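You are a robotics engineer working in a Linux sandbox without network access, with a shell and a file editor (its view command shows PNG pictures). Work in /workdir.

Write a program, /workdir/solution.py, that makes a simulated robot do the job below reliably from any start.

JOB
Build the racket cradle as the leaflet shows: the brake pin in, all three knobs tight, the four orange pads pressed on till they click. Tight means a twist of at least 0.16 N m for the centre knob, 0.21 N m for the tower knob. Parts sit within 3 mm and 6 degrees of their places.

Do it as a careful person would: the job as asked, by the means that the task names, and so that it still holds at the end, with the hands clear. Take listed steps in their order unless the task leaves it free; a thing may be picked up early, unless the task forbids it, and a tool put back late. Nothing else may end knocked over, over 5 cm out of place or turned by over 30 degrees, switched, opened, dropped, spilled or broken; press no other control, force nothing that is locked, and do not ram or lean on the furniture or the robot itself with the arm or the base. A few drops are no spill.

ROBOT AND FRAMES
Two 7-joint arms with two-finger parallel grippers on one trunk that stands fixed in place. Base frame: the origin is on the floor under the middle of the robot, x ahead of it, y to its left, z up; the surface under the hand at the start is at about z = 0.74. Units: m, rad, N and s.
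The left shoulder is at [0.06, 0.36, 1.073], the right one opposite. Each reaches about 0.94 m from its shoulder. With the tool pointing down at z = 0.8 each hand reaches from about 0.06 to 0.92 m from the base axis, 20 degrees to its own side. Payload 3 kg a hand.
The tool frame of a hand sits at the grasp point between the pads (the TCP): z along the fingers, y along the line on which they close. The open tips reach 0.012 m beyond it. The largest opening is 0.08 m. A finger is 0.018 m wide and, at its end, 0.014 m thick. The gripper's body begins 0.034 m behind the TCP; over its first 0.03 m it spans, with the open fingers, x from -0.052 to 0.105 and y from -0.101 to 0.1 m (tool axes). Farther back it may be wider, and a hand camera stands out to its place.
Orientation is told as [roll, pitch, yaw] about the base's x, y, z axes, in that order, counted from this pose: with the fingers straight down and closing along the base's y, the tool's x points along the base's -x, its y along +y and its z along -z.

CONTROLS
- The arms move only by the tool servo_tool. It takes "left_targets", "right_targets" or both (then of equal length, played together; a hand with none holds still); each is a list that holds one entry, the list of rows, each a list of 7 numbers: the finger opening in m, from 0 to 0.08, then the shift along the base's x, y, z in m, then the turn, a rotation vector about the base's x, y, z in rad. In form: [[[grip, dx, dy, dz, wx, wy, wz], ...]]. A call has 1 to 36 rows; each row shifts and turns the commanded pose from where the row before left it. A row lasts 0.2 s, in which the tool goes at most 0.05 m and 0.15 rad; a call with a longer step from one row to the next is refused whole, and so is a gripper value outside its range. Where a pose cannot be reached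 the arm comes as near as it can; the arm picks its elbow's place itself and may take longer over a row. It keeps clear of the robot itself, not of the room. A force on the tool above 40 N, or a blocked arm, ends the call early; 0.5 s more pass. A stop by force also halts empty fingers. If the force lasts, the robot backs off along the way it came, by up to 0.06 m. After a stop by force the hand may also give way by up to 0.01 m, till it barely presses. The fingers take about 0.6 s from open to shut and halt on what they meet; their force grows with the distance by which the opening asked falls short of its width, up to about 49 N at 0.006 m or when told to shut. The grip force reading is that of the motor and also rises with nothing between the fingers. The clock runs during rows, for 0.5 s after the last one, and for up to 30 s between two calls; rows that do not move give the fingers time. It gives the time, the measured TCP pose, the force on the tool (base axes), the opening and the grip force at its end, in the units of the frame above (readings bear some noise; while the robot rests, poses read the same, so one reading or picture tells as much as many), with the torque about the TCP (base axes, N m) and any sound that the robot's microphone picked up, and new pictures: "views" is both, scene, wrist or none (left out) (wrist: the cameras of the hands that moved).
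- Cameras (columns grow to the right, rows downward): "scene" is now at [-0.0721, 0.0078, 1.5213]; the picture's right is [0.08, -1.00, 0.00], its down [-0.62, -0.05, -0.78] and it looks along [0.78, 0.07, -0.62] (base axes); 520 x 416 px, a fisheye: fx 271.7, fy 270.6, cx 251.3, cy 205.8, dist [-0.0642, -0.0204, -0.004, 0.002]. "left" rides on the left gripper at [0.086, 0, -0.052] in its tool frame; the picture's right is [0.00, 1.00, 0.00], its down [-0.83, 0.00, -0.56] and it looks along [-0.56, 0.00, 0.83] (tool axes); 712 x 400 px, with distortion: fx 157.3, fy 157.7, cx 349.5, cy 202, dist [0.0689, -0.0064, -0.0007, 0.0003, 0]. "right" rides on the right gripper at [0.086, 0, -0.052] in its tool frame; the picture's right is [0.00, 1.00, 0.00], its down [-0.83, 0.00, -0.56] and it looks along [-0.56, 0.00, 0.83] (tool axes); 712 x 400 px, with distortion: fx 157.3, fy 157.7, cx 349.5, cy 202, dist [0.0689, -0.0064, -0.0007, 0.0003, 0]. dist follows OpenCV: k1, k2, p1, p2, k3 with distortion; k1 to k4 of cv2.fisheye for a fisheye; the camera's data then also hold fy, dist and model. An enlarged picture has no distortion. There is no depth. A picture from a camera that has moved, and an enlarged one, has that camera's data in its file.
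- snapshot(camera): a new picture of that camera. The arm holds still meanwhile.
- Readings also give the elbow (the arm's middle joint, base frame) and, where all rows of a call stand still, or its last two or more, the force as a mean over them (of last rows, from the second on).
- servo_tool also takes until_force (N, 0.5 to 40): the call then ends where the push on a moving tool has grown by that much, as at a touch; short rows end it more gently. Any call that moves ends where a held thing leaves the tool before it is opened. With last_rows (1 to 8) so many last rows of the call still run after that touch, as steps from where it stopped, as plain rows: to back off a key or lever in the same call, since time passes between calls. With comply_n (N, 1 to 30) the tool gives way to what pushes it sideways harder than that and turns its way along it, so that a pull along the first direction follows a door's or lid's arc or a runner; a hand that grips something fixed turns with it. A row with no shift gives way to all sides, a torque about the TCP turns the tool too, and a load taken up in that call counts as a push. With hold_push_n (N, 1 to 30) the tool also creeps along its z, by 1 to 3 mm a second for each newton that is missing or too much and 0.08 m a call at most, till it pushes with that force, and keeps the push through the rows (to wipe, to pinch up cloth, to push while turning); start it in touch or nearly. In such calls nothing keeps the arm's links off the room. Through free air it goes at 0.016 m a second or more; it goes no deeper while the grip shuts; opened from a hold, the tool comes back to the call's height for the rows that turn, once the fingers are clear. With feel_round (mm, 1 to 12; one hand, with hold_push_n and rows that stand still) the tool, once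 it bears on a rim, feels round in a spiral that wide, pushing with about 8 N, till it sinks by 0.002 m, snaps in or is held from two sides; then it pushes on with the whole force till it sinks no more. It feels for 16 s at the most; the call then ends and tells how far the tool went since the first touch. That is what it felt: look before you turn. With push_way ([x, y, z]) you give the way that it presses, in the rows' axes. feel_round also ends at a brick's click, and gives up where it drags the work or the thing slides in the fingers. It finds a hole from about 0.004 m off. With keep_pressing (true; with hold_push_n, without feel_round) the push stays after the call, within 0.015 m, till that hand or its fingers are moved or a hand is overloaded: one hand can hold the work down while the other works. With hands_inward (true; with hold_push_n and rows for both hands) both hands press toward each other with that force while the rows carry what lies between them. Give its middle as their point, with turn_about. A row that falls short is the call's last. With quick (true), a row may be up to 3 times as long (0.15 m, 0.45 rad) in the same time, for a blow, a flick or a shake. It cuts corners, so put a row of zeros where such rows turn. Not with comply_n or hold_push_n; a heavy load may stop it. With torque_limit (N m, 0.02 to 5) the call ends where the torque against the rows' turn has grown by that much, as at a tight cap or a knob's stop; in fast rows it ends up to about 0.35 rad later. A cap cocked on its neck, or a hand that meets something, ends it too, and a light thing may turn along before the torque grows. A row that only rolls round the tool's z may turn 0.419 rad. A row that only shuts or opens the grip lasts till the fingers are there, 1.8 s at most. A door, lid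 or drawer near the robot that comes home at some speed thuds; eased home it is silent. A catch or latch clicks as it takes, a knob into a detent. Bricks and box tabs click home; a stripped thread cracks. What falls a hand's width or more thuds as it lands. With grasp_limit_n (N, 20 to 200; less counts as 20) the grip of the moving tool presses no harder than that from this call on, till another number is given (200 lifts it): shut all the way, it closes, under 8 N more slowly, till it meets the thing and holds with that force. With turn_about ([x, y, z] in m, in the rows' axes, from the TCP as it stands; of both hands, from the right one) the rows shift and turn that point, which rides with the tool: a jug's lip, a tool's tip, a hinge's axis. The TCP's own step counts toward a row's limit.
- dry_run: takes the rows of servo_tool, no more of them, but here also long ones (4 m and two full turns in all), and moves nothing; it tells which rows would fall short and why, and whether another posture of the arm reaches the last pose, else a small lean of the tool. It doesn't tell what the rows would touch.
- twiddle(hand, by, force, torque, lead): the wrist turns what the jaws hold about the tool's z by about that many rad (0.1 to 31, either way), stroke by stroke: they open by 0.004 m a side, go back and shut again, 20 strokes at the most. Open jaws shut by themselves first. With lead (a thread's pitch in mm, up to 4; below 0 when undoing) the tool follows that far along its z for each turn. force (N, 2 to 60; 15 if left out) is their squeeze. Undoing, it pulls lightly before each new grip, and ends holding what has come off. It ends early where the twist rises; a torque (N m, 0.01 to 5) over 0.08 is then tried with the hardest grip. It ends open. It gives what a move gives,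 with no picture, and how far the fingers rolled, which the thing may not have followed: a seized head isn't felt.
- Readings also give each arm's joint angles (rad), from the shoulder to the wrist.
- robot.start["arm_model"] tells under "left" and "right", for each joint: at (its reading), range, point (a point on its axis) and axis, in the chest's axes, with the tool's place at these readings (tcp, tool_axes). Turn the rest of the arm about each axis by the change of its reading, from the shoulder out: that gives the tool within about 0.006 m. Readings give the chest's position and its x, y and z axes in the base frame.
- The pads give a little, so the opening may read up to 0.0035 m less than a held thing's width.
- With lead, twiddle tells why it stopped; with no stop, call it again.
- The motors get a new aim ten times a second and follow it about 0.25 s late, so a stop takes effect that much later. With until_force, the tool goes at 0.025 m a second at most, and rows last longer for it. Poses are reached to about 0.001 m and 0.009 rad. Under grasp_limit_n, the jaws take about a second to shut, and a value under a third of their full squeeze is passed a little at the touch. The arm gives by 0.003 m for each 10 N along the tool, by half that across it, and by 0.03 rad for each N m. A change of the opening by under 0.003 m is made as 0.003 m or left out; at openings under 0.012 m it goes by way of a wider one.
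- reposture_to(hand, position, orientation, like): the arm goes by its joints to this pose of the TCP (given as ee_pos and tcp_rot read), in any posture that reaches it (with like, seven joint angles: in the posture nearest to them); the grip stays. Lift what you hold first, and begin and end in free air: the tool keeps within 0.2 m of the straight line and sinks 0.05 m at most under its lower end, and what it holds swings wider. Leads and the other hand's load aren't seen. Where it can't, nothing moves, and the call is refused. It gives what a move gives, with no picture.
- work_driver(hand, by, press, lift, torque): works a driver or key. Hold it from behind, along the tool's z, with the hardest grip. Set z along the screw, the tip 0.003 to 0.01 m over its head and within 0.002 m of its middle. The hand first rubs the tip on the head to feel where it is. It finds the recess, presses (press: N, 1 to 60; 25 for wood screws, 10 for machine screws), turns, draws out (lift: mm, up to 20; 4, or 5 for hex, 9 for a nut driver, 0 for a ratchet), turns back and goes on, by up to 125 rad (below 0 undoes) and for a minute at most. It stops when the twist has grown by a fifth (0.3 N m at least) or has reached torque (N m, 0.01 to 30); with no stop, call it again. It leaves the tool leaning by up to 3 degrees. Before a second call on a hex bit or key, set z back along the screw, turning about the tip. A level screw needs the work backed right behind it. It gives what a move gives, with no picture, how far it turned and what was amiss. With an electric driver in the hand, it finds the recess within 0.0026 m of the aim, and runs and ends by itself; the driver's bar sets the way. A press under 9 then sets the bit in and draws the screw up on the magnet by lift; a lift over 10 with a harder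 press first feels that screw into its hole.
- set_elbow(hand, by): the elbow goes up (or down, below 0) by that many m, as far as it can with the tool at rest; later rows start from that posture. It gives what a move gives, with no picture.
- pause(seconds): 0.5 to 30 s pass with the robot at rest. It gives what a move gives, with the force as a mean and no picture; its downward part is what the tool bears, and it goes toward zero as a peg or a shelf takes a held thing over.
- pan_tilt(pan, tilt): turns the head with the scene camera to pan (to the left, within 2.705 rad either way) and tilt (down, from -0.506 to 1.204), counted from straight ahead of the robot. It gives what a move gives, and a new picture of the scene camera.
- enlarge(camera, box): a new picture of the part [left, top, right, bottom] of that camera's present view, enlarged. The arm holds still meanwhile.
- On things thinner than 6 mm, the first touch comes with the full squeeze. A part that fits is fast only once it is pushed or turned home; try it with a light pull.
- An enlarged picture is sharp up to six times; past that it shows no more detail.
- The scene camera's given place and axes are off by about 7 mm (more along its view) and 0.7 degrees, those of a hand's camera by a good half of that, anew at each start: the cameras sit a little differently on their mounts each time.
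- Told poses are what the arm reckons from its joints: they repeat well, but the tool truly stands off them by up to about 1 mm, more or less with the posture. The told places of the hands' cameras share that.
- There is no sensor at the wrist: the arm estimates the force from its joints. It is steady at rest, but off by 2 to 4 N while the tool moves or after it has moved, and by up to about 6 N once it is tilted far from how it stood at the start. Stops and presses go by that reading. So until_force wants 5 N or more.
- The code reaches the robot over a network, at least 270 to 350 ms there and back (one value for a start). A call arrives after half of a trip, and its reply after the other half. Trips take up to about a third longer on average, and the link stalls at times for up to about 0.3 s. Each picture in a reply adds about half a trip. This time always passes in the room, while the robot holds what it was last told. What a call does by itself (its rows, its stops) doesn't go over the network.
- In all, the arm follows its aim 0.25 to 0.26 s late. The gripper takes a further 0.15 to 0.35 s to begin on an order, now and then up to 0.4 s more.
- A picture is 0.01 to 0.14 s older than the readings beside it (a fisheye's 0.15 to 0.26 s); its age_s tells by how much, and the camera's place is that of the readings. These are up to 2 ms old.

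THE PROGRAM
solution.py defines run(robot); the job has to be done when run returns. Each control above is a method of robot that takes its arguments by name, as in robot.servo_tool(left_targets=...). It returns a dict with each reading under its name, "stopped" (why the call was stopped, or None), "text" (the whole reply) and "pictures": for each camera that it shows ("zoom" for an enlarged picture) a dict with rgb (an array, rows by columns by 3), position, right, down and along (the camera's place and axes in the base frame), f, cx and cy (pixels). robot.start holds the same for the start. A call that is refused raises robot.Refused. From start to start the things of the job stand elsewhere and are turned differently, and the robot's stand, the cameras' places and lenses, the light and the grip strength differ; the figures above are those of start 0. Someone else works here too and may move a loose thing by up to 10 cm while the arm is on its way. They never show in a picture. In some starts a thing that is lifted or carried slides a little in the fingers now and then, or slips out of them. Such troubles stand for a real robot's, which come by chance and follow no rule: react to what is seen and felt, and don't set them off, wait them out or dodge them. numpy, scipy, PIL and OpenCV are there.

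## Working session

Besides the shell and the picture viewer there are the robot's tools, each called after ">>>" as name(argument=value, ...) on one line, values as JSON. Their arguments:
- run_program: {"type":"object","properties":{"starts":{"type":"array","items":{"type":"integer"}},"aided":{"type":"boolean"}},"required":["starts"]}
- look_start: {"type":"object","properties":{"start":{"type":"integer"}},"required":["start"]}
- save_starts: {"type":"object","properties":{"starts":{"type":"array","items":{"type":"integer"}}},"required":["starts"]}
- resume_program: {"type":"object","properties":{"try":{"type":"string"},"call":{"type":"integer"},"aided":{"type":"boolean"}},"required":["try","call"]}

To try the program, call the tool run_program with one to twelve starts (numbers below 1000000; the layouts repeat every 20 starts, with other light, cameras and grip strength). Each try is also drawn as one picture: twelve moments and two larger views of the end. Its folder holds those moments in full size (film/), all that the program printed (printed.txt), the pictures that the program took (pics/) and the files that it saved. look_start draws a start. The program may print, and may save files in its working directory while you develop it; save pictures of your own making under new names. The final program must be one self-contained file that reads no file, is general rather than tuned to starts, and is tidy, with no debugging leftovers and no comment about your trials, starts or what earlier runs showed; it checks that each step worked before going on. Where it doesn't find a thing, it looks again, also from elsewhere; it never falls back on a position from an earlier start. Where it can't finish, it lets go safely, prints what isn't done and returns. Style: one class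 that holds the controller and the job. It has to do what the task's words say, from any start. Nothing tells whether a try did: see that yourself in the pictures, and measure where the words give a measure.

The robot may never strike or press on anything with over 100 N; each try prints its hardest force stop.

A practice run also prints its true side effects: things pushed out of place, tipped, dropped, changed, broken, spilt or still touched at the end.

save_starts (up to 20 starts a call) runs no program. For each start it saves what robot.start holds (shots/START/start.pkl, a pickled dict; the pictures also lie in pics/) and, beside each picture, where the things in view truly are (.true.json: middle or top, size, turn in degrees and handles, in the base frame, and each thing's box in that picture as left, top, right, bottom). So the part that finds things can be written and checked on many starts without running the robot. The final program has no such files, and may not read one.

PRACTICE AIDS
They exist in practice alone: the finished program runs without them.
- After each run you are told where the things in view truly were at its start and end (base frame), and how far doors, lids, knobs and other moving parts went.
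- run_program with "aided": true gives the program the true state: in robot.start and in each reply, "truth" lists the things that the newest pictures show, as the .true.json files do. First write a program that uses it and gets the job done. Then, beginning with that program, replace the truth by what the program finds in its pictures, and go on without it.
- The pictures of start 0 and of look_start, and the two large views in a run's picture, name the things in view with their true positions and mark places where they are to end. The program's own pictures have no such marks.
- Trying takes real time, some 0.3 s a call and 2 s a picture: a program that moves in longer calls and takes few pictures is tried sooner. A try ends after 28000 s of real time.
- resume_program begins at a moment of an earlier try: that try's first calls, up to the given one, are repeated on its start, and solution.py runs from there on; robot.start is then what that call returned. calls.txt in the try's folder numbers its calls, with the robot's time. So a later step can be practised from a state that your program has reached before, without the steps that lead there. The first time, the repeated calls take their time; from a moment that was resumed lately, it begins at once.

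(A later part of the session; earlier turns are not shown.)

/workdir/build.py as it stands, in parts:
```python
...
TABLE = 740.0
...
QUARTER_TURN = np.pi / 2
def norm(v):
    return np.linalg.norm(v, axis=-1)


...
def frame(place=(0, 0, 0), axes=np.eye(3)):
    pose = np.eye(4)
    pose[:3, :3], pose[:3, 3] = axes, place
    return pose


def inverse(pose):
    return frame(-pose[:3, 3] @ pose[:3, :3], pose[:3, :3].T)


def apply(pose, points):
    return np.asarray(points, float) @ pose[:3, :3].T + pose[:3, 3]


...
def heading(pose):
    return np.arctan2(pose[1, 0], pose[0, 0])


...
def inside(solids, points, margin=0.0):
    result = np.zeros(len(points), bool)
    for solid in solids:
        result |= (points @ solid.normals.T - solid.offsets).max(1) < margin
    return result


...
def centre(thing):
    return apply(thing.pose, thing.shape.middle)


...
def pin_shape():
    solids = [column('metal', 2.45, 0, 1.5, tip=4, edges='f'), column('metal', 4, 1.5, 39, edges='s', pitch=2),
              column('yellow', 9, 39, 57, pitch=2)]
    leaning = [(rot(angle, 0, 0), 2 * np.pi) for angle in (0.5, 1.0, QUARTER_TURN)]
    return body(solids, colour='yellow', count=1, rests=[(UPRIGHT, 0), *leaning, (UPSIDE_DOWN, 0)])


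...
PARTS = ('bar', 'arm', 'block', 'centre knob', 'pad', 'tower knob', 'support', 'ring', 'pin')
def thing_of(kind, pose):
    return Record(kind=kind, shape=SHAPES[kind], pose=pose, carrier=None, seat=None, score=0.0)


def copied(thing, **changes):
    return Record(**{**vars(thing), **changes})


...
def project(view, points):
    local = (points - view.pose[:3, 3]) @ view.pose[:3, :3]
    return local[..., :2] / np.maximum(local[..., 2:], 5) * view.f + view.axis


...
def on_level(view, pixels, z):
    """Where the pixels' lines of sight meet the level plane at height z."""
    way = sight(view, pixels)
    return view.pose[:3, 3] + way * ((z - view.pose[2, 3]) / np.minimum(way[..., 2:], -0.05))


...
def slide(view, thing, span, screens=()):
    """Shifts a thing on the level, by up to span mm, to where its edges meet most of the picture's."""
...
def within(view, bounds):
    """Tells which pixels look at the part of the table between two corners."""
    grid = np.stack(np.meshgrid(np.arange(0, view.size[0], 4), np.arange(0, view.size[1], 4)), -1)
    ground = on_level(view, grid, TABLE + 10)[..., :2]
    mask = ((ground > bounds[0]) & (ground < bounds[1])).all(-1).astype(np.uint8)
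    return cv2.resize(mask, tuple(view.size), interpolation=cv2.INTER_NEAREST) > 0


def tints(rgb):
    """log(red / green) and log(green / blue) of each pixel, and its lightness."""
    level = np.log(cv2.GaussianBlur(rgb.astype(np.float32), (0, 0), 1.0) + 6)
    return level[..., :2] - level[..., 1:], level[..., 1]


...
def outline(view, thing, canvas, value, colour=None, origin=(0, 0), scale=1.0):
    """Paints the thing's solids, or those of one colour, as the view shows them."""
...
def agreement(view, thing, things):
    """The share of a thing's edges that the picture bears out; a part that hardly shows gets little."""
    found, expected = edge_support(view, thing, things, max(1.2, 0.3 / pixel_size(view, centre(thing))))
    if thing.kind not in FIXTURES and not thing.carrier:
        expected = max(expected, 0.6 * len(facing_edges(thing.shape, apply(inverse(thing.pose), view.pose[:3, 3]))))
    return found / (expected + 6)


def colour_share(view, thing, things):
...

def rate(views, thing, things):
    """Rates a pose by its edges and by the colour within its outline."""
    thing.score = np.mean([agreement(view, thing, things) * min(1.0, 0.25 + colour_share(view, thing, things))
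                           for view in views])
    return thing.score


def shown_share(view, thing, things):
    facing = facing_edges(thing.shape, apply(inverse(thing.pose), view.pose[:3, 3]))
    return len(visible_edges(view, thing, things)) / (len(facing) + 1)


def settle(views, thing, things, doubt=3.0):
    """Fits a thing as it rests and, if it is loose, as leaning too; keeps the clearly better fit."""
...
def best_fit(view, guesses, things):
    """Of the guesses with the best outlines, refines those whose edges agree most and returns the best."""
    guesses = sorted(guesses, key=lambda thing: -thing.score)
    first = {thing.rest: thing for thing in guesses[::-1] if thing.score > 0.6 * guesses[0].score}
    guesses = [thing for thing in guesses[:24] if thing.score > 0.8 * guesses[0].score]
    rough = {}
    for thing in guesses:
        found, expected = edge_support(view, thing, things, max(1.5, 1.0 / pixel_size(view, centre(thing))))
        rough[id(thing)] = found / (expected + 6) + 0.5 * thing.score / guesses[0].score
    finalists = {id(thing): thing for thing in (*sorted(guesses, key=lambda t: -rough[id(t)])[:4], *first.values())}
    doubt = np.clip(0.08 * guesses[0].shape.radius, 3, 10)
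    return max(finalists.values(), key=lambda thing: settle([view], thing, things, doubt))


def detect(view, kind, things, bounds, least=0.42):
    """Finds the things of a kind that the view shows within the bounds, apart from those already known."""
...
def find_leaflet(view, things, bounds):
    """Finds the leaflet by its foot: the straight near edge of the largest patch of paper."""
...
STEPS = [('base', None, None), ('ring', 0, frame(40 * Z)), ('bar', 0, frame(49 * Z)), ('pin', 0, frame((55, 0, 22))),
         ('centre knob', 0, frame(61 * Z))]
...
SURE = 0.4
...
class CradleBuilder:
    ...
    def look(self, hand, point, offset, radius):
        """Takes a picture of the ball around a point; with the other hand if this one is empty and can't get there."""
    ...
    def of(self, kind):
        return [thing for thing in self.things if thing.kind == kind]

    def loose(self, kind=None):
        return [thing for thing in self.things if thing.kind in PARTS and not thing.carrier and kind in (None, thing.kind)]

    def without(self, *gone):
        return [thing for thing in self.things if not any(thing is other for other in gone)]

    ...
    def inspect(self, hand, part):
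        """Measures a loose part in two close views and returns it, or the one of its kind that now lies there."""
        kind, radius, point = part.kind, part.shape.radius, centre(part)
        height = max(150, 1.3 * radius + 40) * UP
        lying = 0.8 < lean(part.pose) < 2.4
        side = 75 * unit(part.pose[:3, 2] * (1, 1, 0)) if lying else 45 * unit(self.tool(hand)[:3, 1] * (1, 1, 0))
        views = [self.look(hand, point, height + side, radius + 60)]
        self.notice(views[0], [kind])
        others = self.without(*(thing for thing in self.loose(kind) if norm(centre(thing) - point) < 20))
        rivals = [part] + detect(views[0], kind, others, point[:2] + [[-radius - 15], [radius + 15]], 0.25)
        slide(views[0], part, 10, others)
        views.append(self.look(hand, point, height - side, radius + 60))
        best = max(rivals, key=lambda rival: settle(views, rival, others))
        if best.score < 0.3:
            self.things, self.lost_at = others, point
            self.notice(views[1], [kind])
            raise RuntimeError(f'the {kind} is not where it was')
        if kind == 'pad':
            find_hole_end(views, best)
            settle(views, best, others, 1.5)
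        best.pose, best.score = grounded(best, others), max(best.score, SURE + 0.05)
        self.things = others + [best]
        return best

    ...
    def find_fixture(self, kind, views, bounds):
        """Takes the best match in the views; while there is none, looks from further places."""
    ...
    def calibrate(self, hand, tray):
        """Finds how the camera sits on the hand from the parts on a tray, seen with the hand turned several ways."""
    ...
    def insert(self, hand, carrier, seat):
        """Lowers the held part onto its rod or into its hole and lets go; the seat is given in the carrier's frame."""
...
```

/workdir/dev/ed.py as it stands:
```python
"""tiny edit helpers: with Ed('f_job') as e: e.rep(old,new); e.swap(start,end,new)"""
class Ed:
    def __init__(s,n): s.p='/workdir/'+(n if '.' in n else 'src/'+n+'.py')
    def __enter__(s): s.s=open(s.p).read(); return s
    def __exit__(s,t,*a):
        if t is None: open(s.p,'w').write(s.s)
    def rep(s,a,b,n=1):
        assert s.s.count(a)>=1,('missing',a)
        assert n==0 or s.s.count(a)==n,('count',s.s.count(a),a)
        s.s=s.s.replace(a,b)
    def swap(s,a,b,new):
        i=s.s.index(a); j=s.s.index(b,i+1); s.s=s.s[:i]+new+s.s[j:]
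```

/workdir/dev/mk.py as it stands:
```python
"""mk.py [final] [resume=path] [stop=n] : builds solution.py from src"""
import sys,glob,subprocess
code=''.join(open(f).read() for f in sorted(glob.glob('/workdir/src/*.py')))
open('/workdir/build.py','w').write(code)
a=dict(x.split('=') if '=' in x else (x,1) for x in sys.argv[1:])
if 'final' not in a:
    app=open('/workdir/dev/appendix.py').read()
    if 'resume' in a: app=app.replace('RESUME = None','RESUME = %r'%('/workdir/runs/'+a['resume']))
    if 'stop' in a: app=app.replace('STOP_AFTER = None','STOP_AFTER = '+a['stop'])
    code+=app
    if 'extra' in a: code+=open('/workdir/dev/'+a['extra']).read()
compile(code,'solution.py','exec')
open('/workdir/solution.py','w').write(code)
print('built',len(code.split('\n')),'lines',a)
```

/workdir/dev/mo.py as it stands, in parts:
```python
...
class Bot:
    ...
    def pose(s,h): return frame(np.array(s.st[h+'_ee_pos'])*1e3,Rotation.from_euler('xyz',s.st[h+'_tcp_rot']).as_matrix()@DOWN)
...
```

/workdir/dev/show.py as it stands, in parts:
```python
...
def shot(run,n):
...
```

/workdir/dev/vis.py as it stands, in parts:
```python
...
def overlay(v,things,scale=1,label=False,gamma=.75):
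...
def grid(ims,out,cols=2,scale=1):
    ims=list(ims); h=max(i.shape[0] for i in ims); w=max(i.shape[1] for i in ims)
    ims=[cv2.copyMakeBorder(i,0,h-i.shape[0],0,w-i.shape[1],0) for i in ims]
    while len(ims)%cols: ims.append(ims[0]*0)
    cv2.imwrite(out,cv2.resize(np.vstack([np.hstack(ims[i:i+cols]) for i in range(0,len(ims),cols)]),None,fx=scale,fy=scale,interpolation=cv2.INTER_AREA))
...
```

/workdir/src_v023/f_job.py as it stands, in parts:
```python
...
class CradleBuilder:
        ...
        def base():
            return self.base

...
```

View /tmp/a.png

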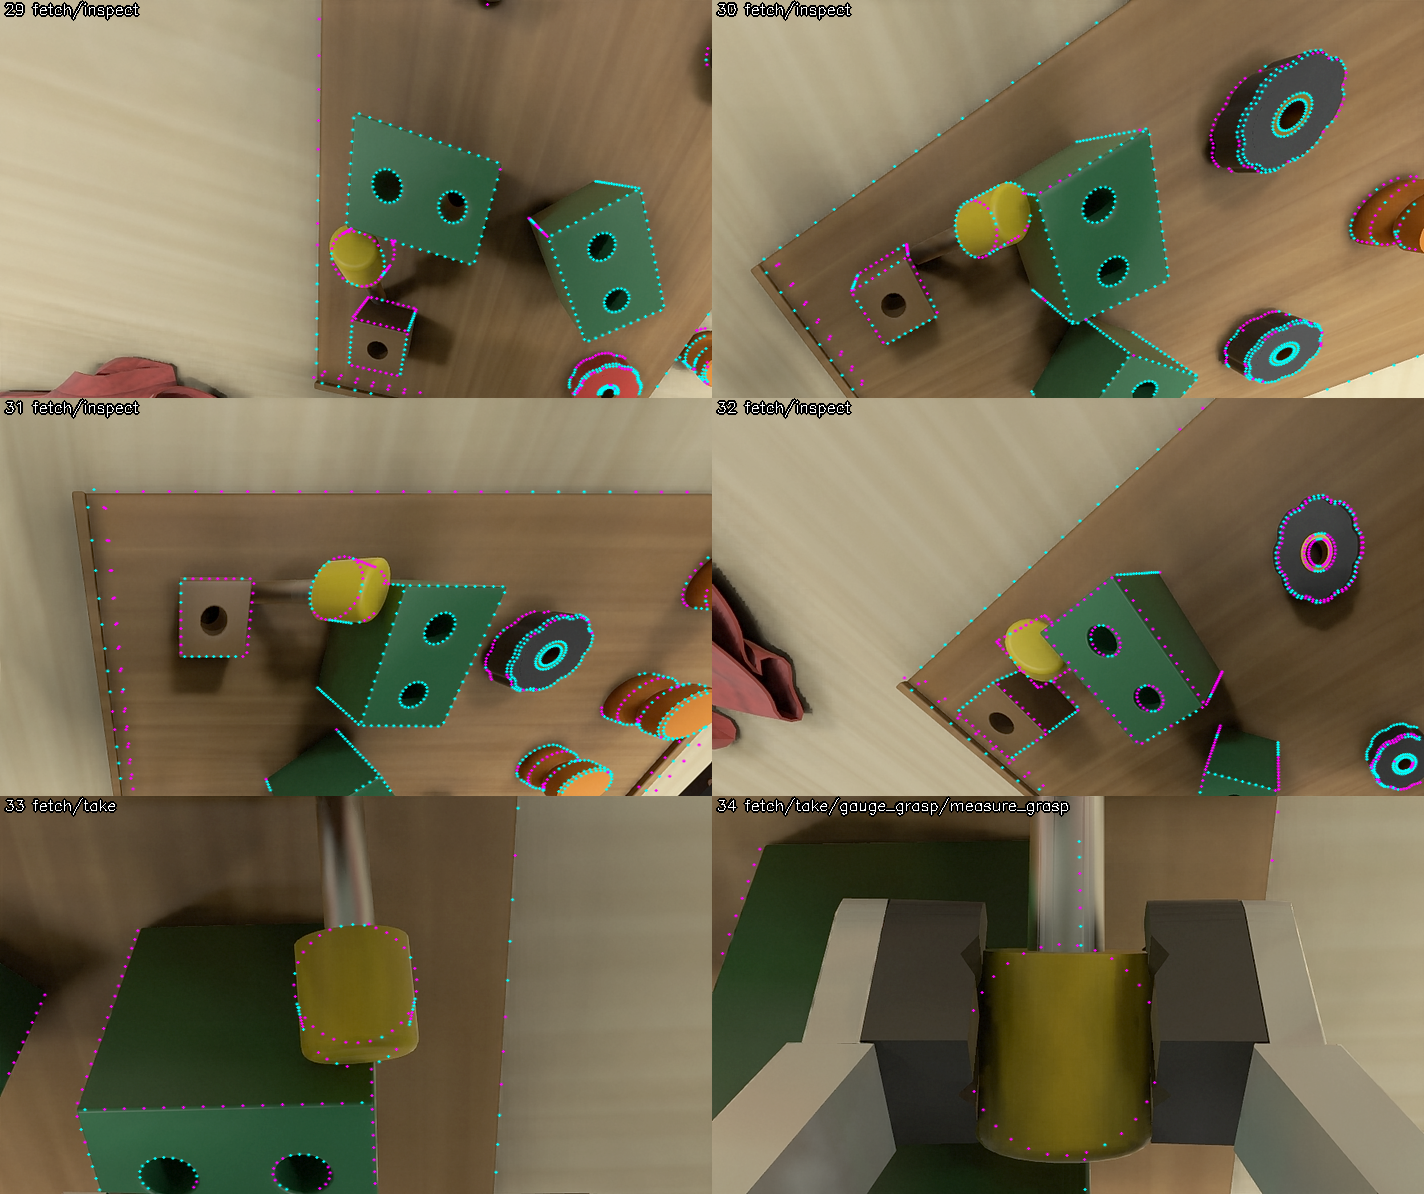

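```bash
cd /workdir; cat > /tmp/e5.py <<'E'
import sys; sys.path.insert(0,'/workdir/dev')
from ed import Ed
with Ed('b_models') as e:
    e.rep('(0.5, 1.0, QUARTER_TURN)','(0.4, 0.7, 1.0, QUARTER_TURN)')
with Ed('d_finding') as e:
    e.swap('def rate(','def shown_share(','''def clash(thing, things):
    """The share of a loose part's surface that lies well inside other parts."""
    points = apply(thing.pose, thing.shape.skin[::3])
    buried = np.zeros(len(points), bool)
    for other in things if thing.kind in PARTS and not thing.carrier else []:
        near = norm(centre(other) - centre(thing)) < other.shape.radius + thing.shape.radius
        if near and other is not thing and other.kind in ('base', *PARTS):
            buried |= inside(other.shape.solids, apply(inverse(other.pose), points), -2.5)
    return buried.mean()


def rate(views, thing, things):
    """Rates a pose by its edges, by the colour within its outline and by the room that it has."""
    thing.score = np.mean([agreement(view, thing, things) * min(1.0, 0.25 + colour_share(view, thing, things))
                           for view in views]) * (1 - min(0.6, 2 * clash(thing, things)))
    return thing.score


''')
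    e.rep('''    guesses = sorted(guesses, key=lambda thing: -thing.score)
''','''    for thing in guesses:
        thing.score *= 1 - min(0.5, clash(thing, things))
    guesses = sorted(guesses, key=lambda thing: -thing.score)
''')
with Ed('f_job') as e:
    e.swap('''        others = self.without(*(thing for thing in self.loose(kind) if norm(centre(thing) - point) < 20))''','''        best = max(rivals''','''        others = self.without(*(thing for thing in self.loose(kind) if norm(centre(thing) - point) < 0.6 * radius + 10))
        slide(views[0], part, 10, others)
        views.append(self.look(hand, point, height - side, radius + 60))
        around = point[:2] + [[-radius - 15], [radius + 15]]
        rivals = [part] + [rival for view in views for rival in detect(view, kind, others, around, 0.25)]
''')
E
python /tmp/e5.py; python dev/mk.py; cat > /tmp/t.py <<'E'
import sys; sys.argv=['']
exec(open('/workdir/dev/show.py').read().split("if __name__")[0])
ims=[]
for a,b in ((29,30),(31,32)):
    V=[shot('023_start4',a),shot('023_start4',b)]; part=[t for t in shot('023_start4',a-1).things if t.kind=='pin'][0]
    others=[t for t in V[0].things if t.kind!='pin']; point=centre(part); r=part.shape.radius; t0=time.process_time()
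    R=[part]+[x for v in V for x in detect(v,'pin',others,point[:2]+[[-r-15],[r+15]],.25)]
    for x in R:
        s=x.score; p=x.pose[:3,2].round(2); settle(V,x,others); print(a,'%.2f'%s,p,'->','%.2f'%x.score,centre(x).round(1),x.pose[:3,2].round(2),'%.2f'%clash(x,others))
    print(time.process_time()-t0)
    best=max(R,key=lambda x:x.score); ims+=[overlay(v,[best],scale=1) for v in V]
grid(ims,'/tmp/a.png',cols=2,scale=.8)
E
python /tmp/t.py
```

```text
built 2201 lines {}
29 0.50 [0. 0. 1.] -> 0.08 [ 546.7 -328.6  776.3] [-0. -0.  1.] 0.09
29 0.29 [0.65 0.53 0.54] -> 0.18 [ 547.4 -341.6  767.2] [0.66 0.52 0.54] 0.00
29 0.76 [-0.64 -0.05  0.77] -> 0.66 [ 570.3 -328.3  771.4] [-0.63 -0.06  0.78] 0.00
0.783220935
31 0.59 [ 0.77 -0.14  0.62] -> 0.16 [ 541.8 -327.5  772.8] [ 0.78 -0.08  0.62] 0.19
31 0.70 [-0.67 -0.06  0.74] -> 0.59 [ 570.2 -328.3  771.3] [-0.67 -0.05  0.74] 0.00
31 0.36 [-0.01 -1.   -0.  ] -> 0.19 [ 566.3 -310.7  757.2] [-0.01 -1.   -0.  ] 0.00
0.750990394
```

```bash
cd /workdir; python - <<'E'
import sys; sys.path.insert(0,'/workdir/dev')
from ed import Ed
with Ed('f_job') as e:
    e.rep("self.without(*(thing for thing in self.loose(kind) if norm(centre(thing) - point) < 0.6 * radius + 10))","self.without(part, *(thing for thing in self.loose(kind) if norm(centre(thing) - point) < 20))")
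E
cat > /tmp/t.py <<'E'
import sys; sys.argv=['']
exec(open('/workdir/dev/show.py').read().split("if __name__")[0])
ims=[]
for l in range(20):
    run=[r.split('/')[-1] for r in sorted(glob.glob('/workdir/runs/02[34]_start%d'%l))][0]
    v=shot(run,2); base=[t for t in v.things if t.kind=='base'][0]; b=v.e['bounds'].copy(); b[0,0]=centre(base)[0]+130
    T=[t for t in v.things if t.kind!='leaflet']
    F=find_leaflet(v,T,b); old=[t for t in v.things if t.kind=='leaflet']
    print(l,v.pose[:3,3].round(),[(t.pose[:2,3].round().tolist(),round(np.degrees(heading(t.pose))),round(t.score,2)) for t in F],[(t.pose[:2,3].round().tolist()) for t in old])
    if l in (17,14,13,2):
        im=overlay(v,F[:1],scale=1); m=im.copy(); m[v.masks['paper']]=(255,0,0); ims+=[im,m]
grid(ims,'/tmp/a.png',cols=2,scale=.7)
E
python /tmp/t.py; cat /tmp/sim1.txt
```

```text
0 [ 437.  151. 1149.] [([767.0, 121.0], 9, np.float64(0.97))] [[767.0, 121.0]]
1 [ 581.  130. 1150.] [([901.0, 163.0], -3, np.float64(0.97))] [[901.0, 163.0]]
2 [ 551.  134. 1151.] [([857.0, 96.0], -19, np.float64(0.97))] [[857.0, 96.0]]
3 [ 672.  170. 1149.] [([903.0, 161.0], -1, np.float64(0.98))] [[903.0, 161.0]]
4 [ 445.  176. 1149.] [([781.0, 162.0], -8, np.float64(0.98))] [[781.0, 162.0]]
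5 [ 430.  141. 1149.] [([751.0, 117.0], -6, np.float64(0.98))] [[751.0, 117.0]]
6 [ 480.  205. 1149.] [([797.0, 75.0], -6, np.float64(1.0))] [[797.0, 75.0]]
7 [ 562.   30. 1150.] [([912.0, 170.0], 3, np.float64(0.98))] [[912.0, 170.0]]
8 [ 466.    9. 1149.] [([740.0, 1.0], -3, np.float64(0.97))] [[740.0, 1.0]]
9 [ 520.   39. 1150.] [([832.0, 17.0], 6, np.float64(0.97))] [[832.0, 17.0]]
10 [ 430.   84. 1149.] [([746.0, 248.0], -9, np.float64(0.96))] [[746.0, 248.0]]
11 [ 594.  179. 1150.] [([925.0, 158.0], -5, np.float64(0.96))] [[925.0, 158.0]]
12 [ 613.   66. 1151.] [([906.0, 155.0], 3, np.float64(0.99)), ([793.0, 97.0], 10, np.float64(0.86))] [[906.0, 155.0]]
13 [ 705.   51. 1150.] [([1019.0, 117.0], -12, np.float64(0.77))] [[1019.0, 117.0]]
14 [ 613.  222. 1150.] [([940.0, 174.0], -1, np.float64(0.96))] [[940.0, 174.0]]
15 [ 514.  220. 1150.] [([854.0, 189.0], 7, np.float64(0.97))] [[854.0, 189.0]]
16 [ 647.  140. 1150.] [([899.0, 129.0], 5, np.float64(0.97))] [[899.0, 129.0]]
17 [4.180e+02 1.000e+00 1.149e+03] [([555.0, -303.0], -1, np.float64(0.84))] [[309.0, -93.0]]
18 [ 570.  173. 1150.] [([873.0, 82.0], 9, np.float64(0.99))] [[873.0, 82.0]]
19 [ 559.  206. 1149.] [([828.0, 223.0], 1, np.float64(0.97))] [[828.0, 223.0]]
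3/2 FAIL@15 cpu34 calls[359, 38] puts2  {'pad: no way is found to take the pad': 8, 'Stopped: the pad could not be put on': 1} ['MOVE block(693.5 -162.6 772.6 | yaw 49.5 lean 87.7) s0.80', 'DROP pad(788.6 274.0 740.0 | yaw 149.8 lean 0.0) s0.80']
6/2 FAIL@15 cpu18 calls[319, 32] puts0  {'pad: no way is found to take the pad': 8, 'Stopped: the pad could not be put on': 1} ['MOVE support(468.7 540.1 748.0 | yaw 56.3 lean 0.0) s0.80', 'DROP pad(469.1 -5.2 752.0 | yaw -170.1 lean 90.0) s0.80']
```

View /tmp/a.png

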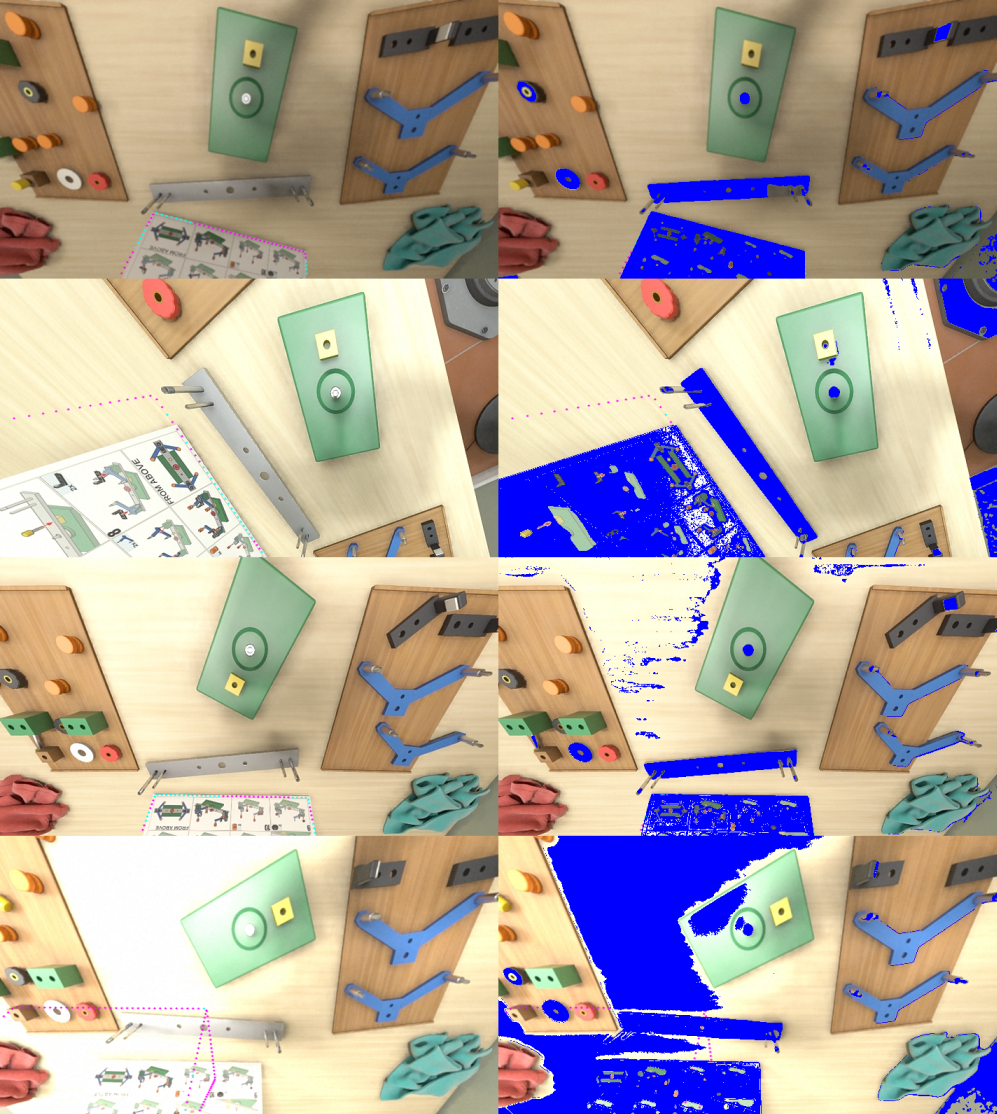

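```bash
cd /workdir; python - <<'E'
import sys; sys.path.insert(0,'/workdir/dev')
from ed import Ed
with Ed('d_finding') as e:
    e.swap('def find_leaflet(','''    found = []
    for patch''','''def find_leaflet(view, things, bounds):
    """Finds the leaflet by its foot: the straight near edge of a patch of paper with print on it."""
    free = within(view, bounds).astype(np.uint8)
    for thing in (*view.screens, *things):
        outline(view, thing, free, 0)
    free = cv2.erode(free, np.ones((11, 11)))
    paper = view.masks['paper'] & (view.rgb[..., 1] < 249) & (free > 0)
    marks = (cv2.morphologyEx(tints(view.rgb)[1], cv2.MORPH_BLACKHAT, np.ones((9, 9))) > 0.08) & (free > 0)
    marks &= cv2.dilate(paper.astype(np.uint8), np.ones((5, 5))) > 0
    printed = cv2.morphologyEx(marks.astype(np.uint8), cv2.MORPH_CLOSE, np.ones((21, 21)))
    mask = printed | (paper & cv2.dilate(printed, np.ones((41, 41))))
    mask = cv2.morphologyEx(cv2.morphologyEx(mask, cv2.MORPH_OPEN, np.ones((5, 5))), cv2.MORPH_CLOSE, np.ones((9, 9)))
''')
E
python dev/mk.py; sed -i 's/m\[v.masks\[.paper.\]\]=(255,0,0); ims+=\[im,m\]/ims+=[im]/; s/(17,14,13,2)/(17,14,13,2,12,5)/' /tmp/t.py; python /tmp/t.py
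```

```text
built 2207 lines {}
0 [ 437.  151. 1149.] [([761.0, 122.0], 9, np.float64(0.98))] [[767.0, 121.0]]
1 [ 581.  130. 1150.] [([896.0, 162.0], -3, np.float64(0.99))] [[901.0, 163.0]]
2 [ 551.  134. 1151.] [([852.0, 100.0], -18, np.float64(1.0))] [[857.0, 96.0]]
3 [ 672.  170. 1149.] [([898.0, 164.0], -1, np.float64(0.98))] [[903.0, 161.0]]
4 [ 445.  176. 1149.] [([776.0, 163.0], -8, np.float64(0.99))] [[781.0, 162.0]]
5 [ 430.  141. 1149.] [([746.0, 117.0], -6, np.float64(0.99))] [[751.0, 117.0]]
6 [ 480.  205. 1149.] [([792.0, 78.0], -6, np.float64(0.99))] [[797.0, 75.0]]
7 [ 562.   30. 1150.] [([907.0, 169.0], 3, np.float64(0.98))] [[912.0, 170.0]]
8 [ 466.    9. 1149.] [([736.0, 2.0], -3, np.float64(0.98))] [[740.0, 1.0]]
9 [ 520.   39. 1150.] [([827.0, 20.0], 6, np.float64(0.97))] [[832.0, 17.0]]
10 [ 430.   84. 1149.] [([741.0, 246.0], -9, np.float64(0.98))] [[746.0, 248.0]]
11 [ 594.  179. 1150.] [([920.0, 159.0], -5, np.float64(0.97))] [[925.0, 158.0]]
12 [ 613.   66. 1151.] [([789.0, 96.0], 10, np.float64(0.86))] [[906.0, 155.0]]
13 [ 705.   51. 1150.] [([1013.0, 117.0], -11, np.float64(0.78))] [[1019.0, 117.0]]
14 [ 613.  222. 1150.] [([935.0, 175.0], -1, np.float64(0.96))] [[940.0, 174.0]]
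15 [ 514.  220. 1150.] [([849.0, 190.0], 7, np.float64(0.98))] [[854.0, 189.0]]
16 [ 647.  140. 1150.] [([894.0, 131.0], 5, np.float64(0.96))] [[899.0, 129.0]]
17 [4.180e+02 1.000e+00 1.149e+03] [([580.0, -98.0], -4, np.float64(0.87))] [[309.0, -93.0]]
18 [ 570.  173. 1150.] [([869.0, 72.0], 9, np.float64(0.95))] [[873.0, 82.0]]
19 [ 559.  206. 1149.] [([823.0, 222.0], 1, np.float64(0.97))] [[828.0, 223.0]]
```

```bash
cd /workdir; python - <<'E'
import sys; sys.path.insert(0,'/workdir/dev')
from ed import Ed
with Ed('d_finding') as e:
    e.rep('''    mask = cv2.morphologyEx(cv2.morphologyEx(mask, cv2.MORPH_OPEN, np.ones((5, 5))), cv2.MORPH_CLOSE, np.ones((9, 9)))
''','''    mask = cv2.morphologyEx(cv2.morphologyEx(mask, cv2.MORPH_OPEN, np.ones((5, 5))), cv2.MORPH_CLOSE, np.ones((9, 9)))
    mask &= cv2.dilate(cv2.erode(mask, cv2.getStructuringElement(cv2.MORPH_ELLIPSE, (41, 41))), np.ones((55, 55)))
''')
E
python dev/mk.py; cat >> /tmp/t.py <<'E'
ims=[]
for l in (12,17):
    v=shot('024_start%d'%l,2); T=[t for t in v.things if t.kind not in('leaflet','bar')]
    F=detect(v,'bar',T,v.e['bounds'],.1); print([(t.pose[:2,3].round(),round(t.score,2)) for t in F],[t.kind for t in v.things])
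    b=v.e['bounds'].copy(); b[0,0]=centre(T[0])[0]+130
    im=overlay(v,F[:1]+find_leaflet(v,T,b)[:1],scale=1); m=im.copy(); m[v.masks['grey']]=(255,0,0); ims+=[im,m]
grid(ims,'/tmp/a.png',cols=2,scale=1)
E
python /tmp/t.py
```

```text
built 2208 lines {}
0 [ 437.  151. 1149.] [([763.0, 111.0], 9, np.float64(0.97))] [[767.0, 121.0]]
1 [ 581.  130. 1150.] [([896.0, 162.0], -3, np.float64(0.99))] [[901.0, 163.0]]
2 [ 551.  134. 1151.] [([852.0, 100.0], -18, np.float64(1.0))] [[857.0, 96.0]]
3 [ 672.  170. 1149.] [([898.0, 164.0], -1, np.float64(0.98))] [[903.0, 161.0]]
4 [ 445.  176. 1149.] [([776.0, 163.0], -8, np.float64(0.99))] [[781.0, 162.0]]
5 [ 430.  141. 1149.] [([746.0, 117.0], -6, np.float64(0.99))] [[751.0, 117.0]]
6 [ 480.  205. 1149.] [([792.0, 78.0], -6, np.float64(0.99))] [[797.0, 75.0]]
7 [ 562.   30. 1150.] [([907.0, 169.0], 3, np.float64(0.98))] [[912.0, 170.0]]
8 [ 466.    9. 1149.] [([736.0, 2.0], -3, np.float64(0.98))] [[740.0, 1.0]]
9 [ 520.   39. 1150.] [([827.0, 20.0], 6, np.float64(0.97))] [[832.0, 17.0]]
10 [ 430.   84. 1149.] [([741.0, 246.0], -9, np.float64(0.98))] [[746.0, 248.0]]
11 [ 594.  179. 1150.] [([920.0, 159.0], -5, np.float64(0.97))] [[925.0, 158.0]]
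12 [ 613.   66. 1151.] [([895.0, 149.0], 0, np.float64(0.96))] [[906.0, 155.0]]
13 [ 705.   51. 1150.] [] [[1019.0, 117.0]]
14 [ 613.  222. 1150.] [([935.0, 175.0], -1, np.float64(0.96))] [[940.0, 174.0]]
15 [ 514.  220. 1150.] [([849.0, 190.0], 7, np.float64(0.98))] [[854.0, 189.0]]
16 [ 647.  140. 1150.] [([894.0, 131.0], 5, np.float64(0.96))] [[899.0, 129.0]]
17 [4.180e+02 1.000e+00 1.149e+03] [] [[309.0, -93.0]]
18 [ 570.  173. 1150.] [([869.0, 72.0], 9, np.float64(0.95))] [[873.0, 82.0]]
19 [ 559.  206. 1149.] [([823.0, 222.0], 1, np.float64(0.97))] [[828.0, 223.0]]
[(array([806.,  99.]), np.float64(0.49)), (array([973., 209.]), np.float64(0.35))] ['base', 'left tray', 'right tray', 'leaflet']
[(array([ 597., -102.]), np.float64(0.68)), (array([ 476., -161.]), np.float64(0.12))] ['base', 'left tray', 'right tray', 'leaflet']
```

View /tmp/a.png

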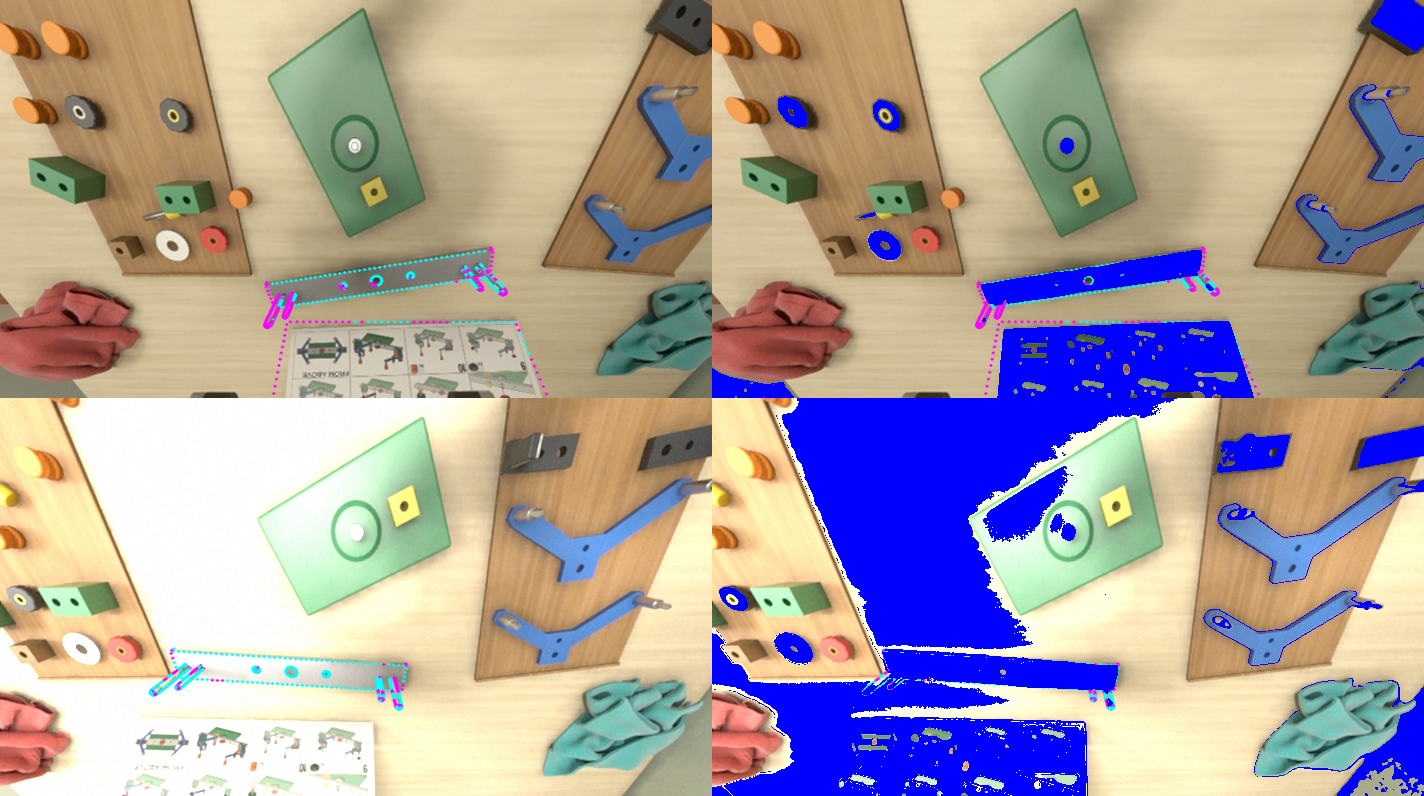

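```bash
cd /workdir; python - <<'E'
import sys; sys.path.insert(0,'/workdir/dev')
from ed import Ed
with Ed('d_finding') as e:
    e.rep('''    mask &= cv2.dilate(cv2.erode(mask, cv2.getStructuringElement(cv2.MORPH_ELLIPSE, (41, 41))), np.ones((55, 55)))
''','')
    e.rep("paper = view.masks['paper'] & (view.rgb[..., 1] < 249) & (free > 0)","paper = view.masks['paper'] & (free > 0)")
    e.rep('''    glare = (view.rgb[..., 1] > 248) & (view.rgb[..., 2] < 238)
''','''    blown = view.rgb[..., 1] > 248
    glare = blown & (view.rgb[..., 2] < 238)
''')
    e.rep("""'grey': plain, 'metal': plain, 'paper': plain & (light > -0.8),""","""'grey': plain & ~blown, 'metal': plain, 'paper': plain & ~blown & (light > -0.8),
           """)
    e.rep("""(light > -0.8),
            'vague'""","""(light > -0.8),
            'vague'""")
with Ed('f_job') as e:
    e.swap('''        view = self.look(self.left, middle + (150, 0, -30)''','''    def find_fixture(''','''        viewer, view = self.find_rear()
        for hand, tray in zip(self.hands, trays):
            self.calibrate(hand, tray)
        leaflet, corrected = self.of('leaflet')[0], copied(view, pose=view.told @ viewer.mount)
        leaflet.pose = frame(on_level(corrected, project(view, leaflet.pose[:3, 3]), TABLE), leaflet.pose[:3, :3])

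    def find_rear(self):
        """Finds the bar and the leaflet behind the base, and returns the hand and the view that showed the leaflet.

        If it doesn't show, the room behind the bar is kept clear of instead.
        """
        middle, found = centre(self.base), []
        bounds = np.array([(middle[0] + 130, self.bounds[0, 1]), self.bounds[1]])
        for hand, side in ((self.left, 0), (self.right, -60), (self.left, 160), (self.right, -220)):
            view = self.look(hand, middle + (150, 0, -30), np.array([-150, side, 400]), 330)
            if not self.of('bar'):
                self.things += detect(view, 'bar', self.things, self.bounds, SURE)[:1]
            found += [(leaflet, hand, view) for leaflet in find_leaflet(view, self.things, bounds) if self.of('bar')]
            if any(leaflet.score > 0.88 for leaflet, _, _ in found):
                break
        if not self.of('bar'):
            raise LookupError('the bar is not to be seen')
        behind = thing_of('leaflet', frame(self.of('bar')[0].pose[:3, 3] + 85 * X))
        leaflet, hand, view = max(found + [(behind, hand, view)], key=lambda sighted: sighted[0].score)
        self.things.append(leaflet)
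        return hand, view

''')
E
python dev/mk.py; cat > /tmp/t.py <<'E'
import sys; sys.argv=['']
exec(open('/workdir/dev/show.py').read().split("if __name__")[0])
for l in range(20):
    run=[r.split('/')[-1] for r in sorted(glob.glob('/workdir/runs/02[34]_start%d'%l))][0]
    v=shot(run,2); base=[t for t in v.things if t.kind=='base'][0]; b=v.e['bounds'].copy(); b[0,0]=centre(base)[0]+130
    T=[t for t in v.things if t.kind not in('leaflet','bar')]
    B=detect(v,'bar',T,v.e['bounds'],.4); T+=B[:1]
    F=find_leaflet(v,T,b); old=[t for t in v.things if t.kind=='leaflet']
    print(l,[(t.pose[:2,3].round().tolist(),'%.2f'%t.score) for t in B],[(t.pose[:2,3].round().tolist(),round(np.degrees(heading(t.pose))),'%.2f'%t.score) for t in F],[(t.pose[:2,3].round().tolist()) for t in old])
E
python /tmp/t.py; cat /tmp/sim1.txt; grep -n "'vague'" src/d_finding.py
```

```text
built 2226 lines {}
0 [([664.0, 99.0], '0.79')] [([761.0, 122.0], 9, '0.98')] [[767.0, 121.0]]
1 [([780.0, 142.0], '0.73')] [([896.0, 162.0], -3, '0.99')] [[901.0, 163.0]]
2 [([726.0, 91.0], '0.70')] [([852.0, 100.0], -18, '1.00')] [[857.0, 96.0]]
3 [([815.0, 131.0], '0.63')] [([898.0, 164.0], -1, '0.98')] [[903.0, 161.0]]
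4 [([660.0, 102.0], '0.68')] [([776.0, 163.0], -8, '0.99')] [[781.0, 162.0]]
5 [([643.0, 136.0], '0.65')] [([746.0, 117.0], -6, '0.99')] [[751.0, 117.0]]
6 [([689.0, 134.0], '0.51')] [([792.0, 78.0], -6, '0.99')] [[797.0, 75.0]]
7 [([762.0, 94.0], '0.82')] [([907.0, 169.0], 3, '0.98')] [[912.0, 170.0]]
8 [([637.0, 59.0], '0.82')] [([736.0, 2.0], -3, '0.98')] [[740.0, 1.0]]
9 [([726.0, 117.0], '0.75')] [([827.0, 20.0], 6, '0.97')] [[832.0, 17.0]]
10 [([625.0, 119.0], '0.75')] [([741.0, 246.0], -9, '0.98')] [[746.0, 248.0]]
11 [([815.0, 108.0], '0.73')] [([920.0, 159.0], -5, '0.97')] [[925.0, 158.0]]
12 [([806.0, 99.0], '0.49')] [([901.0, 154.0], 3, '1.00')] [[906.0, 155.0]]
13 [([904.0, 108.0], '0.73')] [([1013.0, 117.0], -11, '0.78')] [[1019.0, 117.0]]
14 [([835.0, 157.0], '0.86')] [([935.0, 175.0], -1, '0.96')] [[940.0, 174.0]]
15 [([721.0, 173.0], '0.75')] [([849.0, 190.0], 7, '0.98')] [[854.0, 189.0]]
16 [([815.0, 171.0], '0.81')] [([894.0, 131.0], 5, '0.96')] [[899.0, 129.0]]
17 [([598.0, -102.0], '0.67')] [] [[309.0, -93.0]]
18 [([768.0, 123.0], '0.60')] [([869.0, 72.0], 9, '0.95')] [[873.0, 82.0]]
19 [([714.0, 165.0], '0.75')] [([823.0, 222.0], 1, '0.97')] [[828.0, 223.0]]
3/2 FAIL@15 cpu34 calls[359, 38] puts2  {'pad: no way is found to take the pad': 8, 'Stopped: the pad could not be put on': 1} ['MOVE block(693.5 -162.6 772.6 | yaw 49.5 lean 87.7) s0.80', 'DROP pad(788.6 274.0 740.0 | yaw 149.8 lean 0.0) s0.80']
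6/2 FAIL@15 cpu18 calls[319, 32] puts0  {'pad: no way is found to take the pad': 8, 'Stopped: the pad could not be put on': 1} ['MOVE support(468.7 540.1 748.0 | yaw 56.3 lean 0.0) s0.80', 'DROP pad(469.1 -5.2 752.0 | yaw -170.1 lean 90.0) s0.80']
9/2 FAIL@11 cpu37 calls[244, 21] puts1  {'tower knob: no way is found to take the tower knob': 8, 'Stopped: the tower knob could not be put on': 1} ['DROP block(551.6 241.1 740.0 | yaw -131.5 lean 0.0) s0.80', 'MOVE tower knob(563.3 -127.2 748.0 | yaw 22.4 lean 0.0) s0.80']
12/2 FAIL@9 cpu16 calls[191, 24] puts0  {'support: no way is found to take the support': 7, 'Stopped: the support could not be put on': 1} ['MOVE ring(836.2 -260.1 740.0 | yaw 0.0 lean 0.1) s0.80', 'DROP support(637.6 135.3 779.4 | yaw 27.3 lean 144.4) s0.80']
57:            'vague': plain | (light < -1.2)}
246:        against = -1.0 * view.masks['room'] if kind in FIXTURES else np.where(view.masks['vague'], -0.25, -1.0)
```

```bash
cd /workdir; python - <<'E'
import sys; sys.path.insert(0,'/workdir/dev')
from ed import Ed
with Ed('d_finding') as e:
    e.rep("cv2.MORPH_CLOSE, np.ones((21, 21)))","cv2.MORPH_CLOSE, np.ones((35, 35)))")
    e.rep("mask = printed | (paper & cv2.dilate(printed, np.ones((41, 41))))","mask = cv2.erode(printed, np.ones((9, 9))) | (paper & cv2.dilate(printed, np.ones((41, 41))))")
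E
python dev/mk.py; python /tmp/t.py
```

```text
built 2226 lines {}
0 [([664.0, 99.0], '0.79')] [([767.0, 121.0], 9, '0.97')] [[767.0, 121.0]]
1 [([780.0, 142.0], '0.73')] [([901.0, 163.0], -3, '0.97')] [[901.0, 163.0]]
2 [([726.0, 91.0], '0.70')] [([857.0, 97.0], -19, '0.98')] [[857.0, 96.0]]
3 [([815.0, 131.0], '0.63')] [([903.0, 161.0], -1, '0.98')] [[903.0, 161.0]]
4 [([660.0, 102.0], '0.68')] [([781.0, 162.0], -8, '0.98')] [[781.0, 162.0]]
5 [([643.0, 136.0], '0.65')] [([751.0, 117.0], -6, '0.98')] [[751.0, 117.0]]
6 [([689.0, 134.0], '0.51')] [([797.0, 75.0], -6, '1.00')] [[797.0, 75.0]]
7 [([762.0, 94.0], '0.82')] [([912.0, 170.0], 3, '0.98')] [[912.0, 170.0]]
8 [([637.0, 59.0], '0.82')] [([740.0, 1.0], -3, '0.97')] [[740.0, 1.0]]
9 [([726.0, 117.0], '0.75')] [([832.0, 17.0], 6, '0.97')] [[832.0, 17.0]]
10 [([625.0, 119.0], '0.75')] [([746.0, 248.0], -9, '0.96')] [[746.0, 248.0]]
11 [([815.0, 108.0], '0.73')] [([925.0, 158.0], -5, '0.96')] [[925.0, 158.0]]
12 [([806.0, 99.0], '0.49')] [([906.0, 155.0], 3, '0.99')] [[906.0, 155.0]]
13 [([904.0, 108.0], '0.73')] [([1019.0, 117.0], -12, '0.77')] [[1019.0, 117.0]]
14 [([835.0, 157.0], '0.86')] [([940.0, 174.0], -1, '0.96')] [[940.0, 174.0]]
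15 [([721.0, 173.0], '0.75')] [([855.0, 189.0], 7, '0.97')] [[854.0, 189.0]]
16 [([815.0, 171.0], '0.81')] [([899.0, 129.0], 5, '0.97')] [[899.0, 129.0]]
17 [([598.0, -102.0], '0.67')] [] [[309.0, -93.0]]
18 [([768.0, 123.0], '0.60')] [([874.0, 78.0], 9, '0.98')] [[873.0, 82.0]]
19 [([714.0, 165.0], '0.75')] [([828.0, 223.0], 1, '0.97')] [[828.0, 223.0]]
```

```bash
cd /workdir; python - <<'E'
import sys; sys.path.insert(0,'/workdir/dev')
from ed import Ed
with Ed('f_job') as e:
    e.swap('''        viewer, view = self.find_rear()''','''    def find_fixture(''','''        self.find_rear()
        for hand, tray in zip(self.hands, trays):
            self.calibrate(hand, tray)
        self.find_rear()

    def find_rear(self):
        """Finds the bar and the leaflet behind the base; if the leaflet doesn't show, all room behind the bar is shunned."""
        middle, others, bars, leaflets = centre(self.base), self.without(*self.of('bar'), *self.of('leaflet')), [], []
        bounds = np.array([(middle[0] + 130, self.bounds[0, 1]), self.bounds[1]])
        for hand, side in ((self.left, 0), (self.right, -60), (self.left, 160), (self.right, -220)):
            view = self.look(hand, middle + (150, 0, -30), np.array([-150, side, 400]), 330)
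            bars = detect(view, 'bar', others, self.bounds, SURE)[:1] or bars
            leaflets += find_leaflet(view, others + bars, bounds) if bars else []
            if any(leaflet.score > 0.88 for leaflet in leaflets):
                break
        behind = thing_of('leaflet', frame(bars[0].pose[:3, 3] + 85 * X if bars else self.base.pose[:3, 3] + 280 * X))
        self.things = others + bars + [max(leaflets + [behind], key=lambda leaflet: leaflet.score)]

''')
E
python dev/mk.py
sleep 420; cat /tmp/sim1.txt
```

```text
built 2217 lines {}
3/2 FAIL@15 cpu34 calls[359, 38] puts2  {'pad: no way is found to take the pad': 8, 'Stopped: the pad could not be put on': 1} ['MOVE block(693.5 -162.6 772.6 | yaw 49.5 lean 87.7) s0.80', 'DROP pad(788.6 274.0 740.0 | yaw 149.8 lean 0.0) s0.80']
6/2 FAIL@15 cpu18 calls[319, 32] puts0  {'pad: no way is found to take the pad': 8, 'Stopped: the pad could not be put on': 1} ['MOVE support(468.7 540.1 748.0 | yaw 56.3 lean 0.0) s0.80', 'DROP pad(469.1 -5.2 752.0 | yaw -170.1 lean 90.0) s0.80']
9/2 FAIL@11 cpu37 calls[244, 21] puts1  {'tower knob: no way is found to take the tower knob': 8, 'Stopped: the tower knob could not be put on': 1} ['DROP block(551.6 241.1 740.0 | yaw -131.5 lean 0.0) s0.80', 'MOVE tower knob(563.3 -127.2 748.0 | yaw 22.4 lean 0.0) s0.80']
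12/2 FAIL@9 cpu16 calls[191, 24] puts0  {'support: no way is found to take the support': 7, 'Stopped: the support could not be put on': 1} ['MOVE ring(836.2 -260.1 740.0 | yaw 0.0 lean 0.1) s0.80', 'DROP support(637.6 135.3 779.4 | yaw 27.3 lean 144.4) s0.80']
16/2 ok cpu26 calls[353, 36] puts101  {'bar: no way is found to take the bar': 1} 
13/4 FAIL@11 cpu35 calls[237, 55] puts103 ['pad', 'pad', 'pad', 'pad'] {'tower knob: no way is found to take the tower knob': 8, 'Stopped: the tower knob could not be put on': 1} ['DROP tower knob(759.2 -153.0 763.7 | yaw -100.4 lean 90.0) s0.80', 'MOVE block(580.4 36.9 740.0 | yaw 43.2 lean 0.0) s0.80']
14/4 FAIL@7 cpu14 calls[164, 24] puts1 ['pad'] {'arm: no way is found to take the arm': 7, 'Stopped: the arm could not be put on': 1} ['DROP arm(723.7 546.4 763.8 | yaw 109.5 lean 149.0) s0.80']
4/6 FAIL@3 cpu7 calls[73, 11] puts0  {'centre knob: no way is found to take the centre knob': 7, 'Stopped: the centre knob could not be put on': 1} ['MOVE centre knob(574.2 -203.4 748.0 | yaw -27.8 lean 0.0) s0.80', 'DROP centre knob(549.1 133.7 758.6 | yaw 85.5 lean 90.0) s0.80']
7/6 FAIL@11 cpu21 calls[246, 19] puts0  {'tower knob: no way is found to take the tower knob': 8, 'Stopped: the tower knob could not be put on': 1} ['DROP tower knob(640.3 -32.9 779.5 | yaw 77.5 lean 180.0) s0.80']
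52 of 60
```

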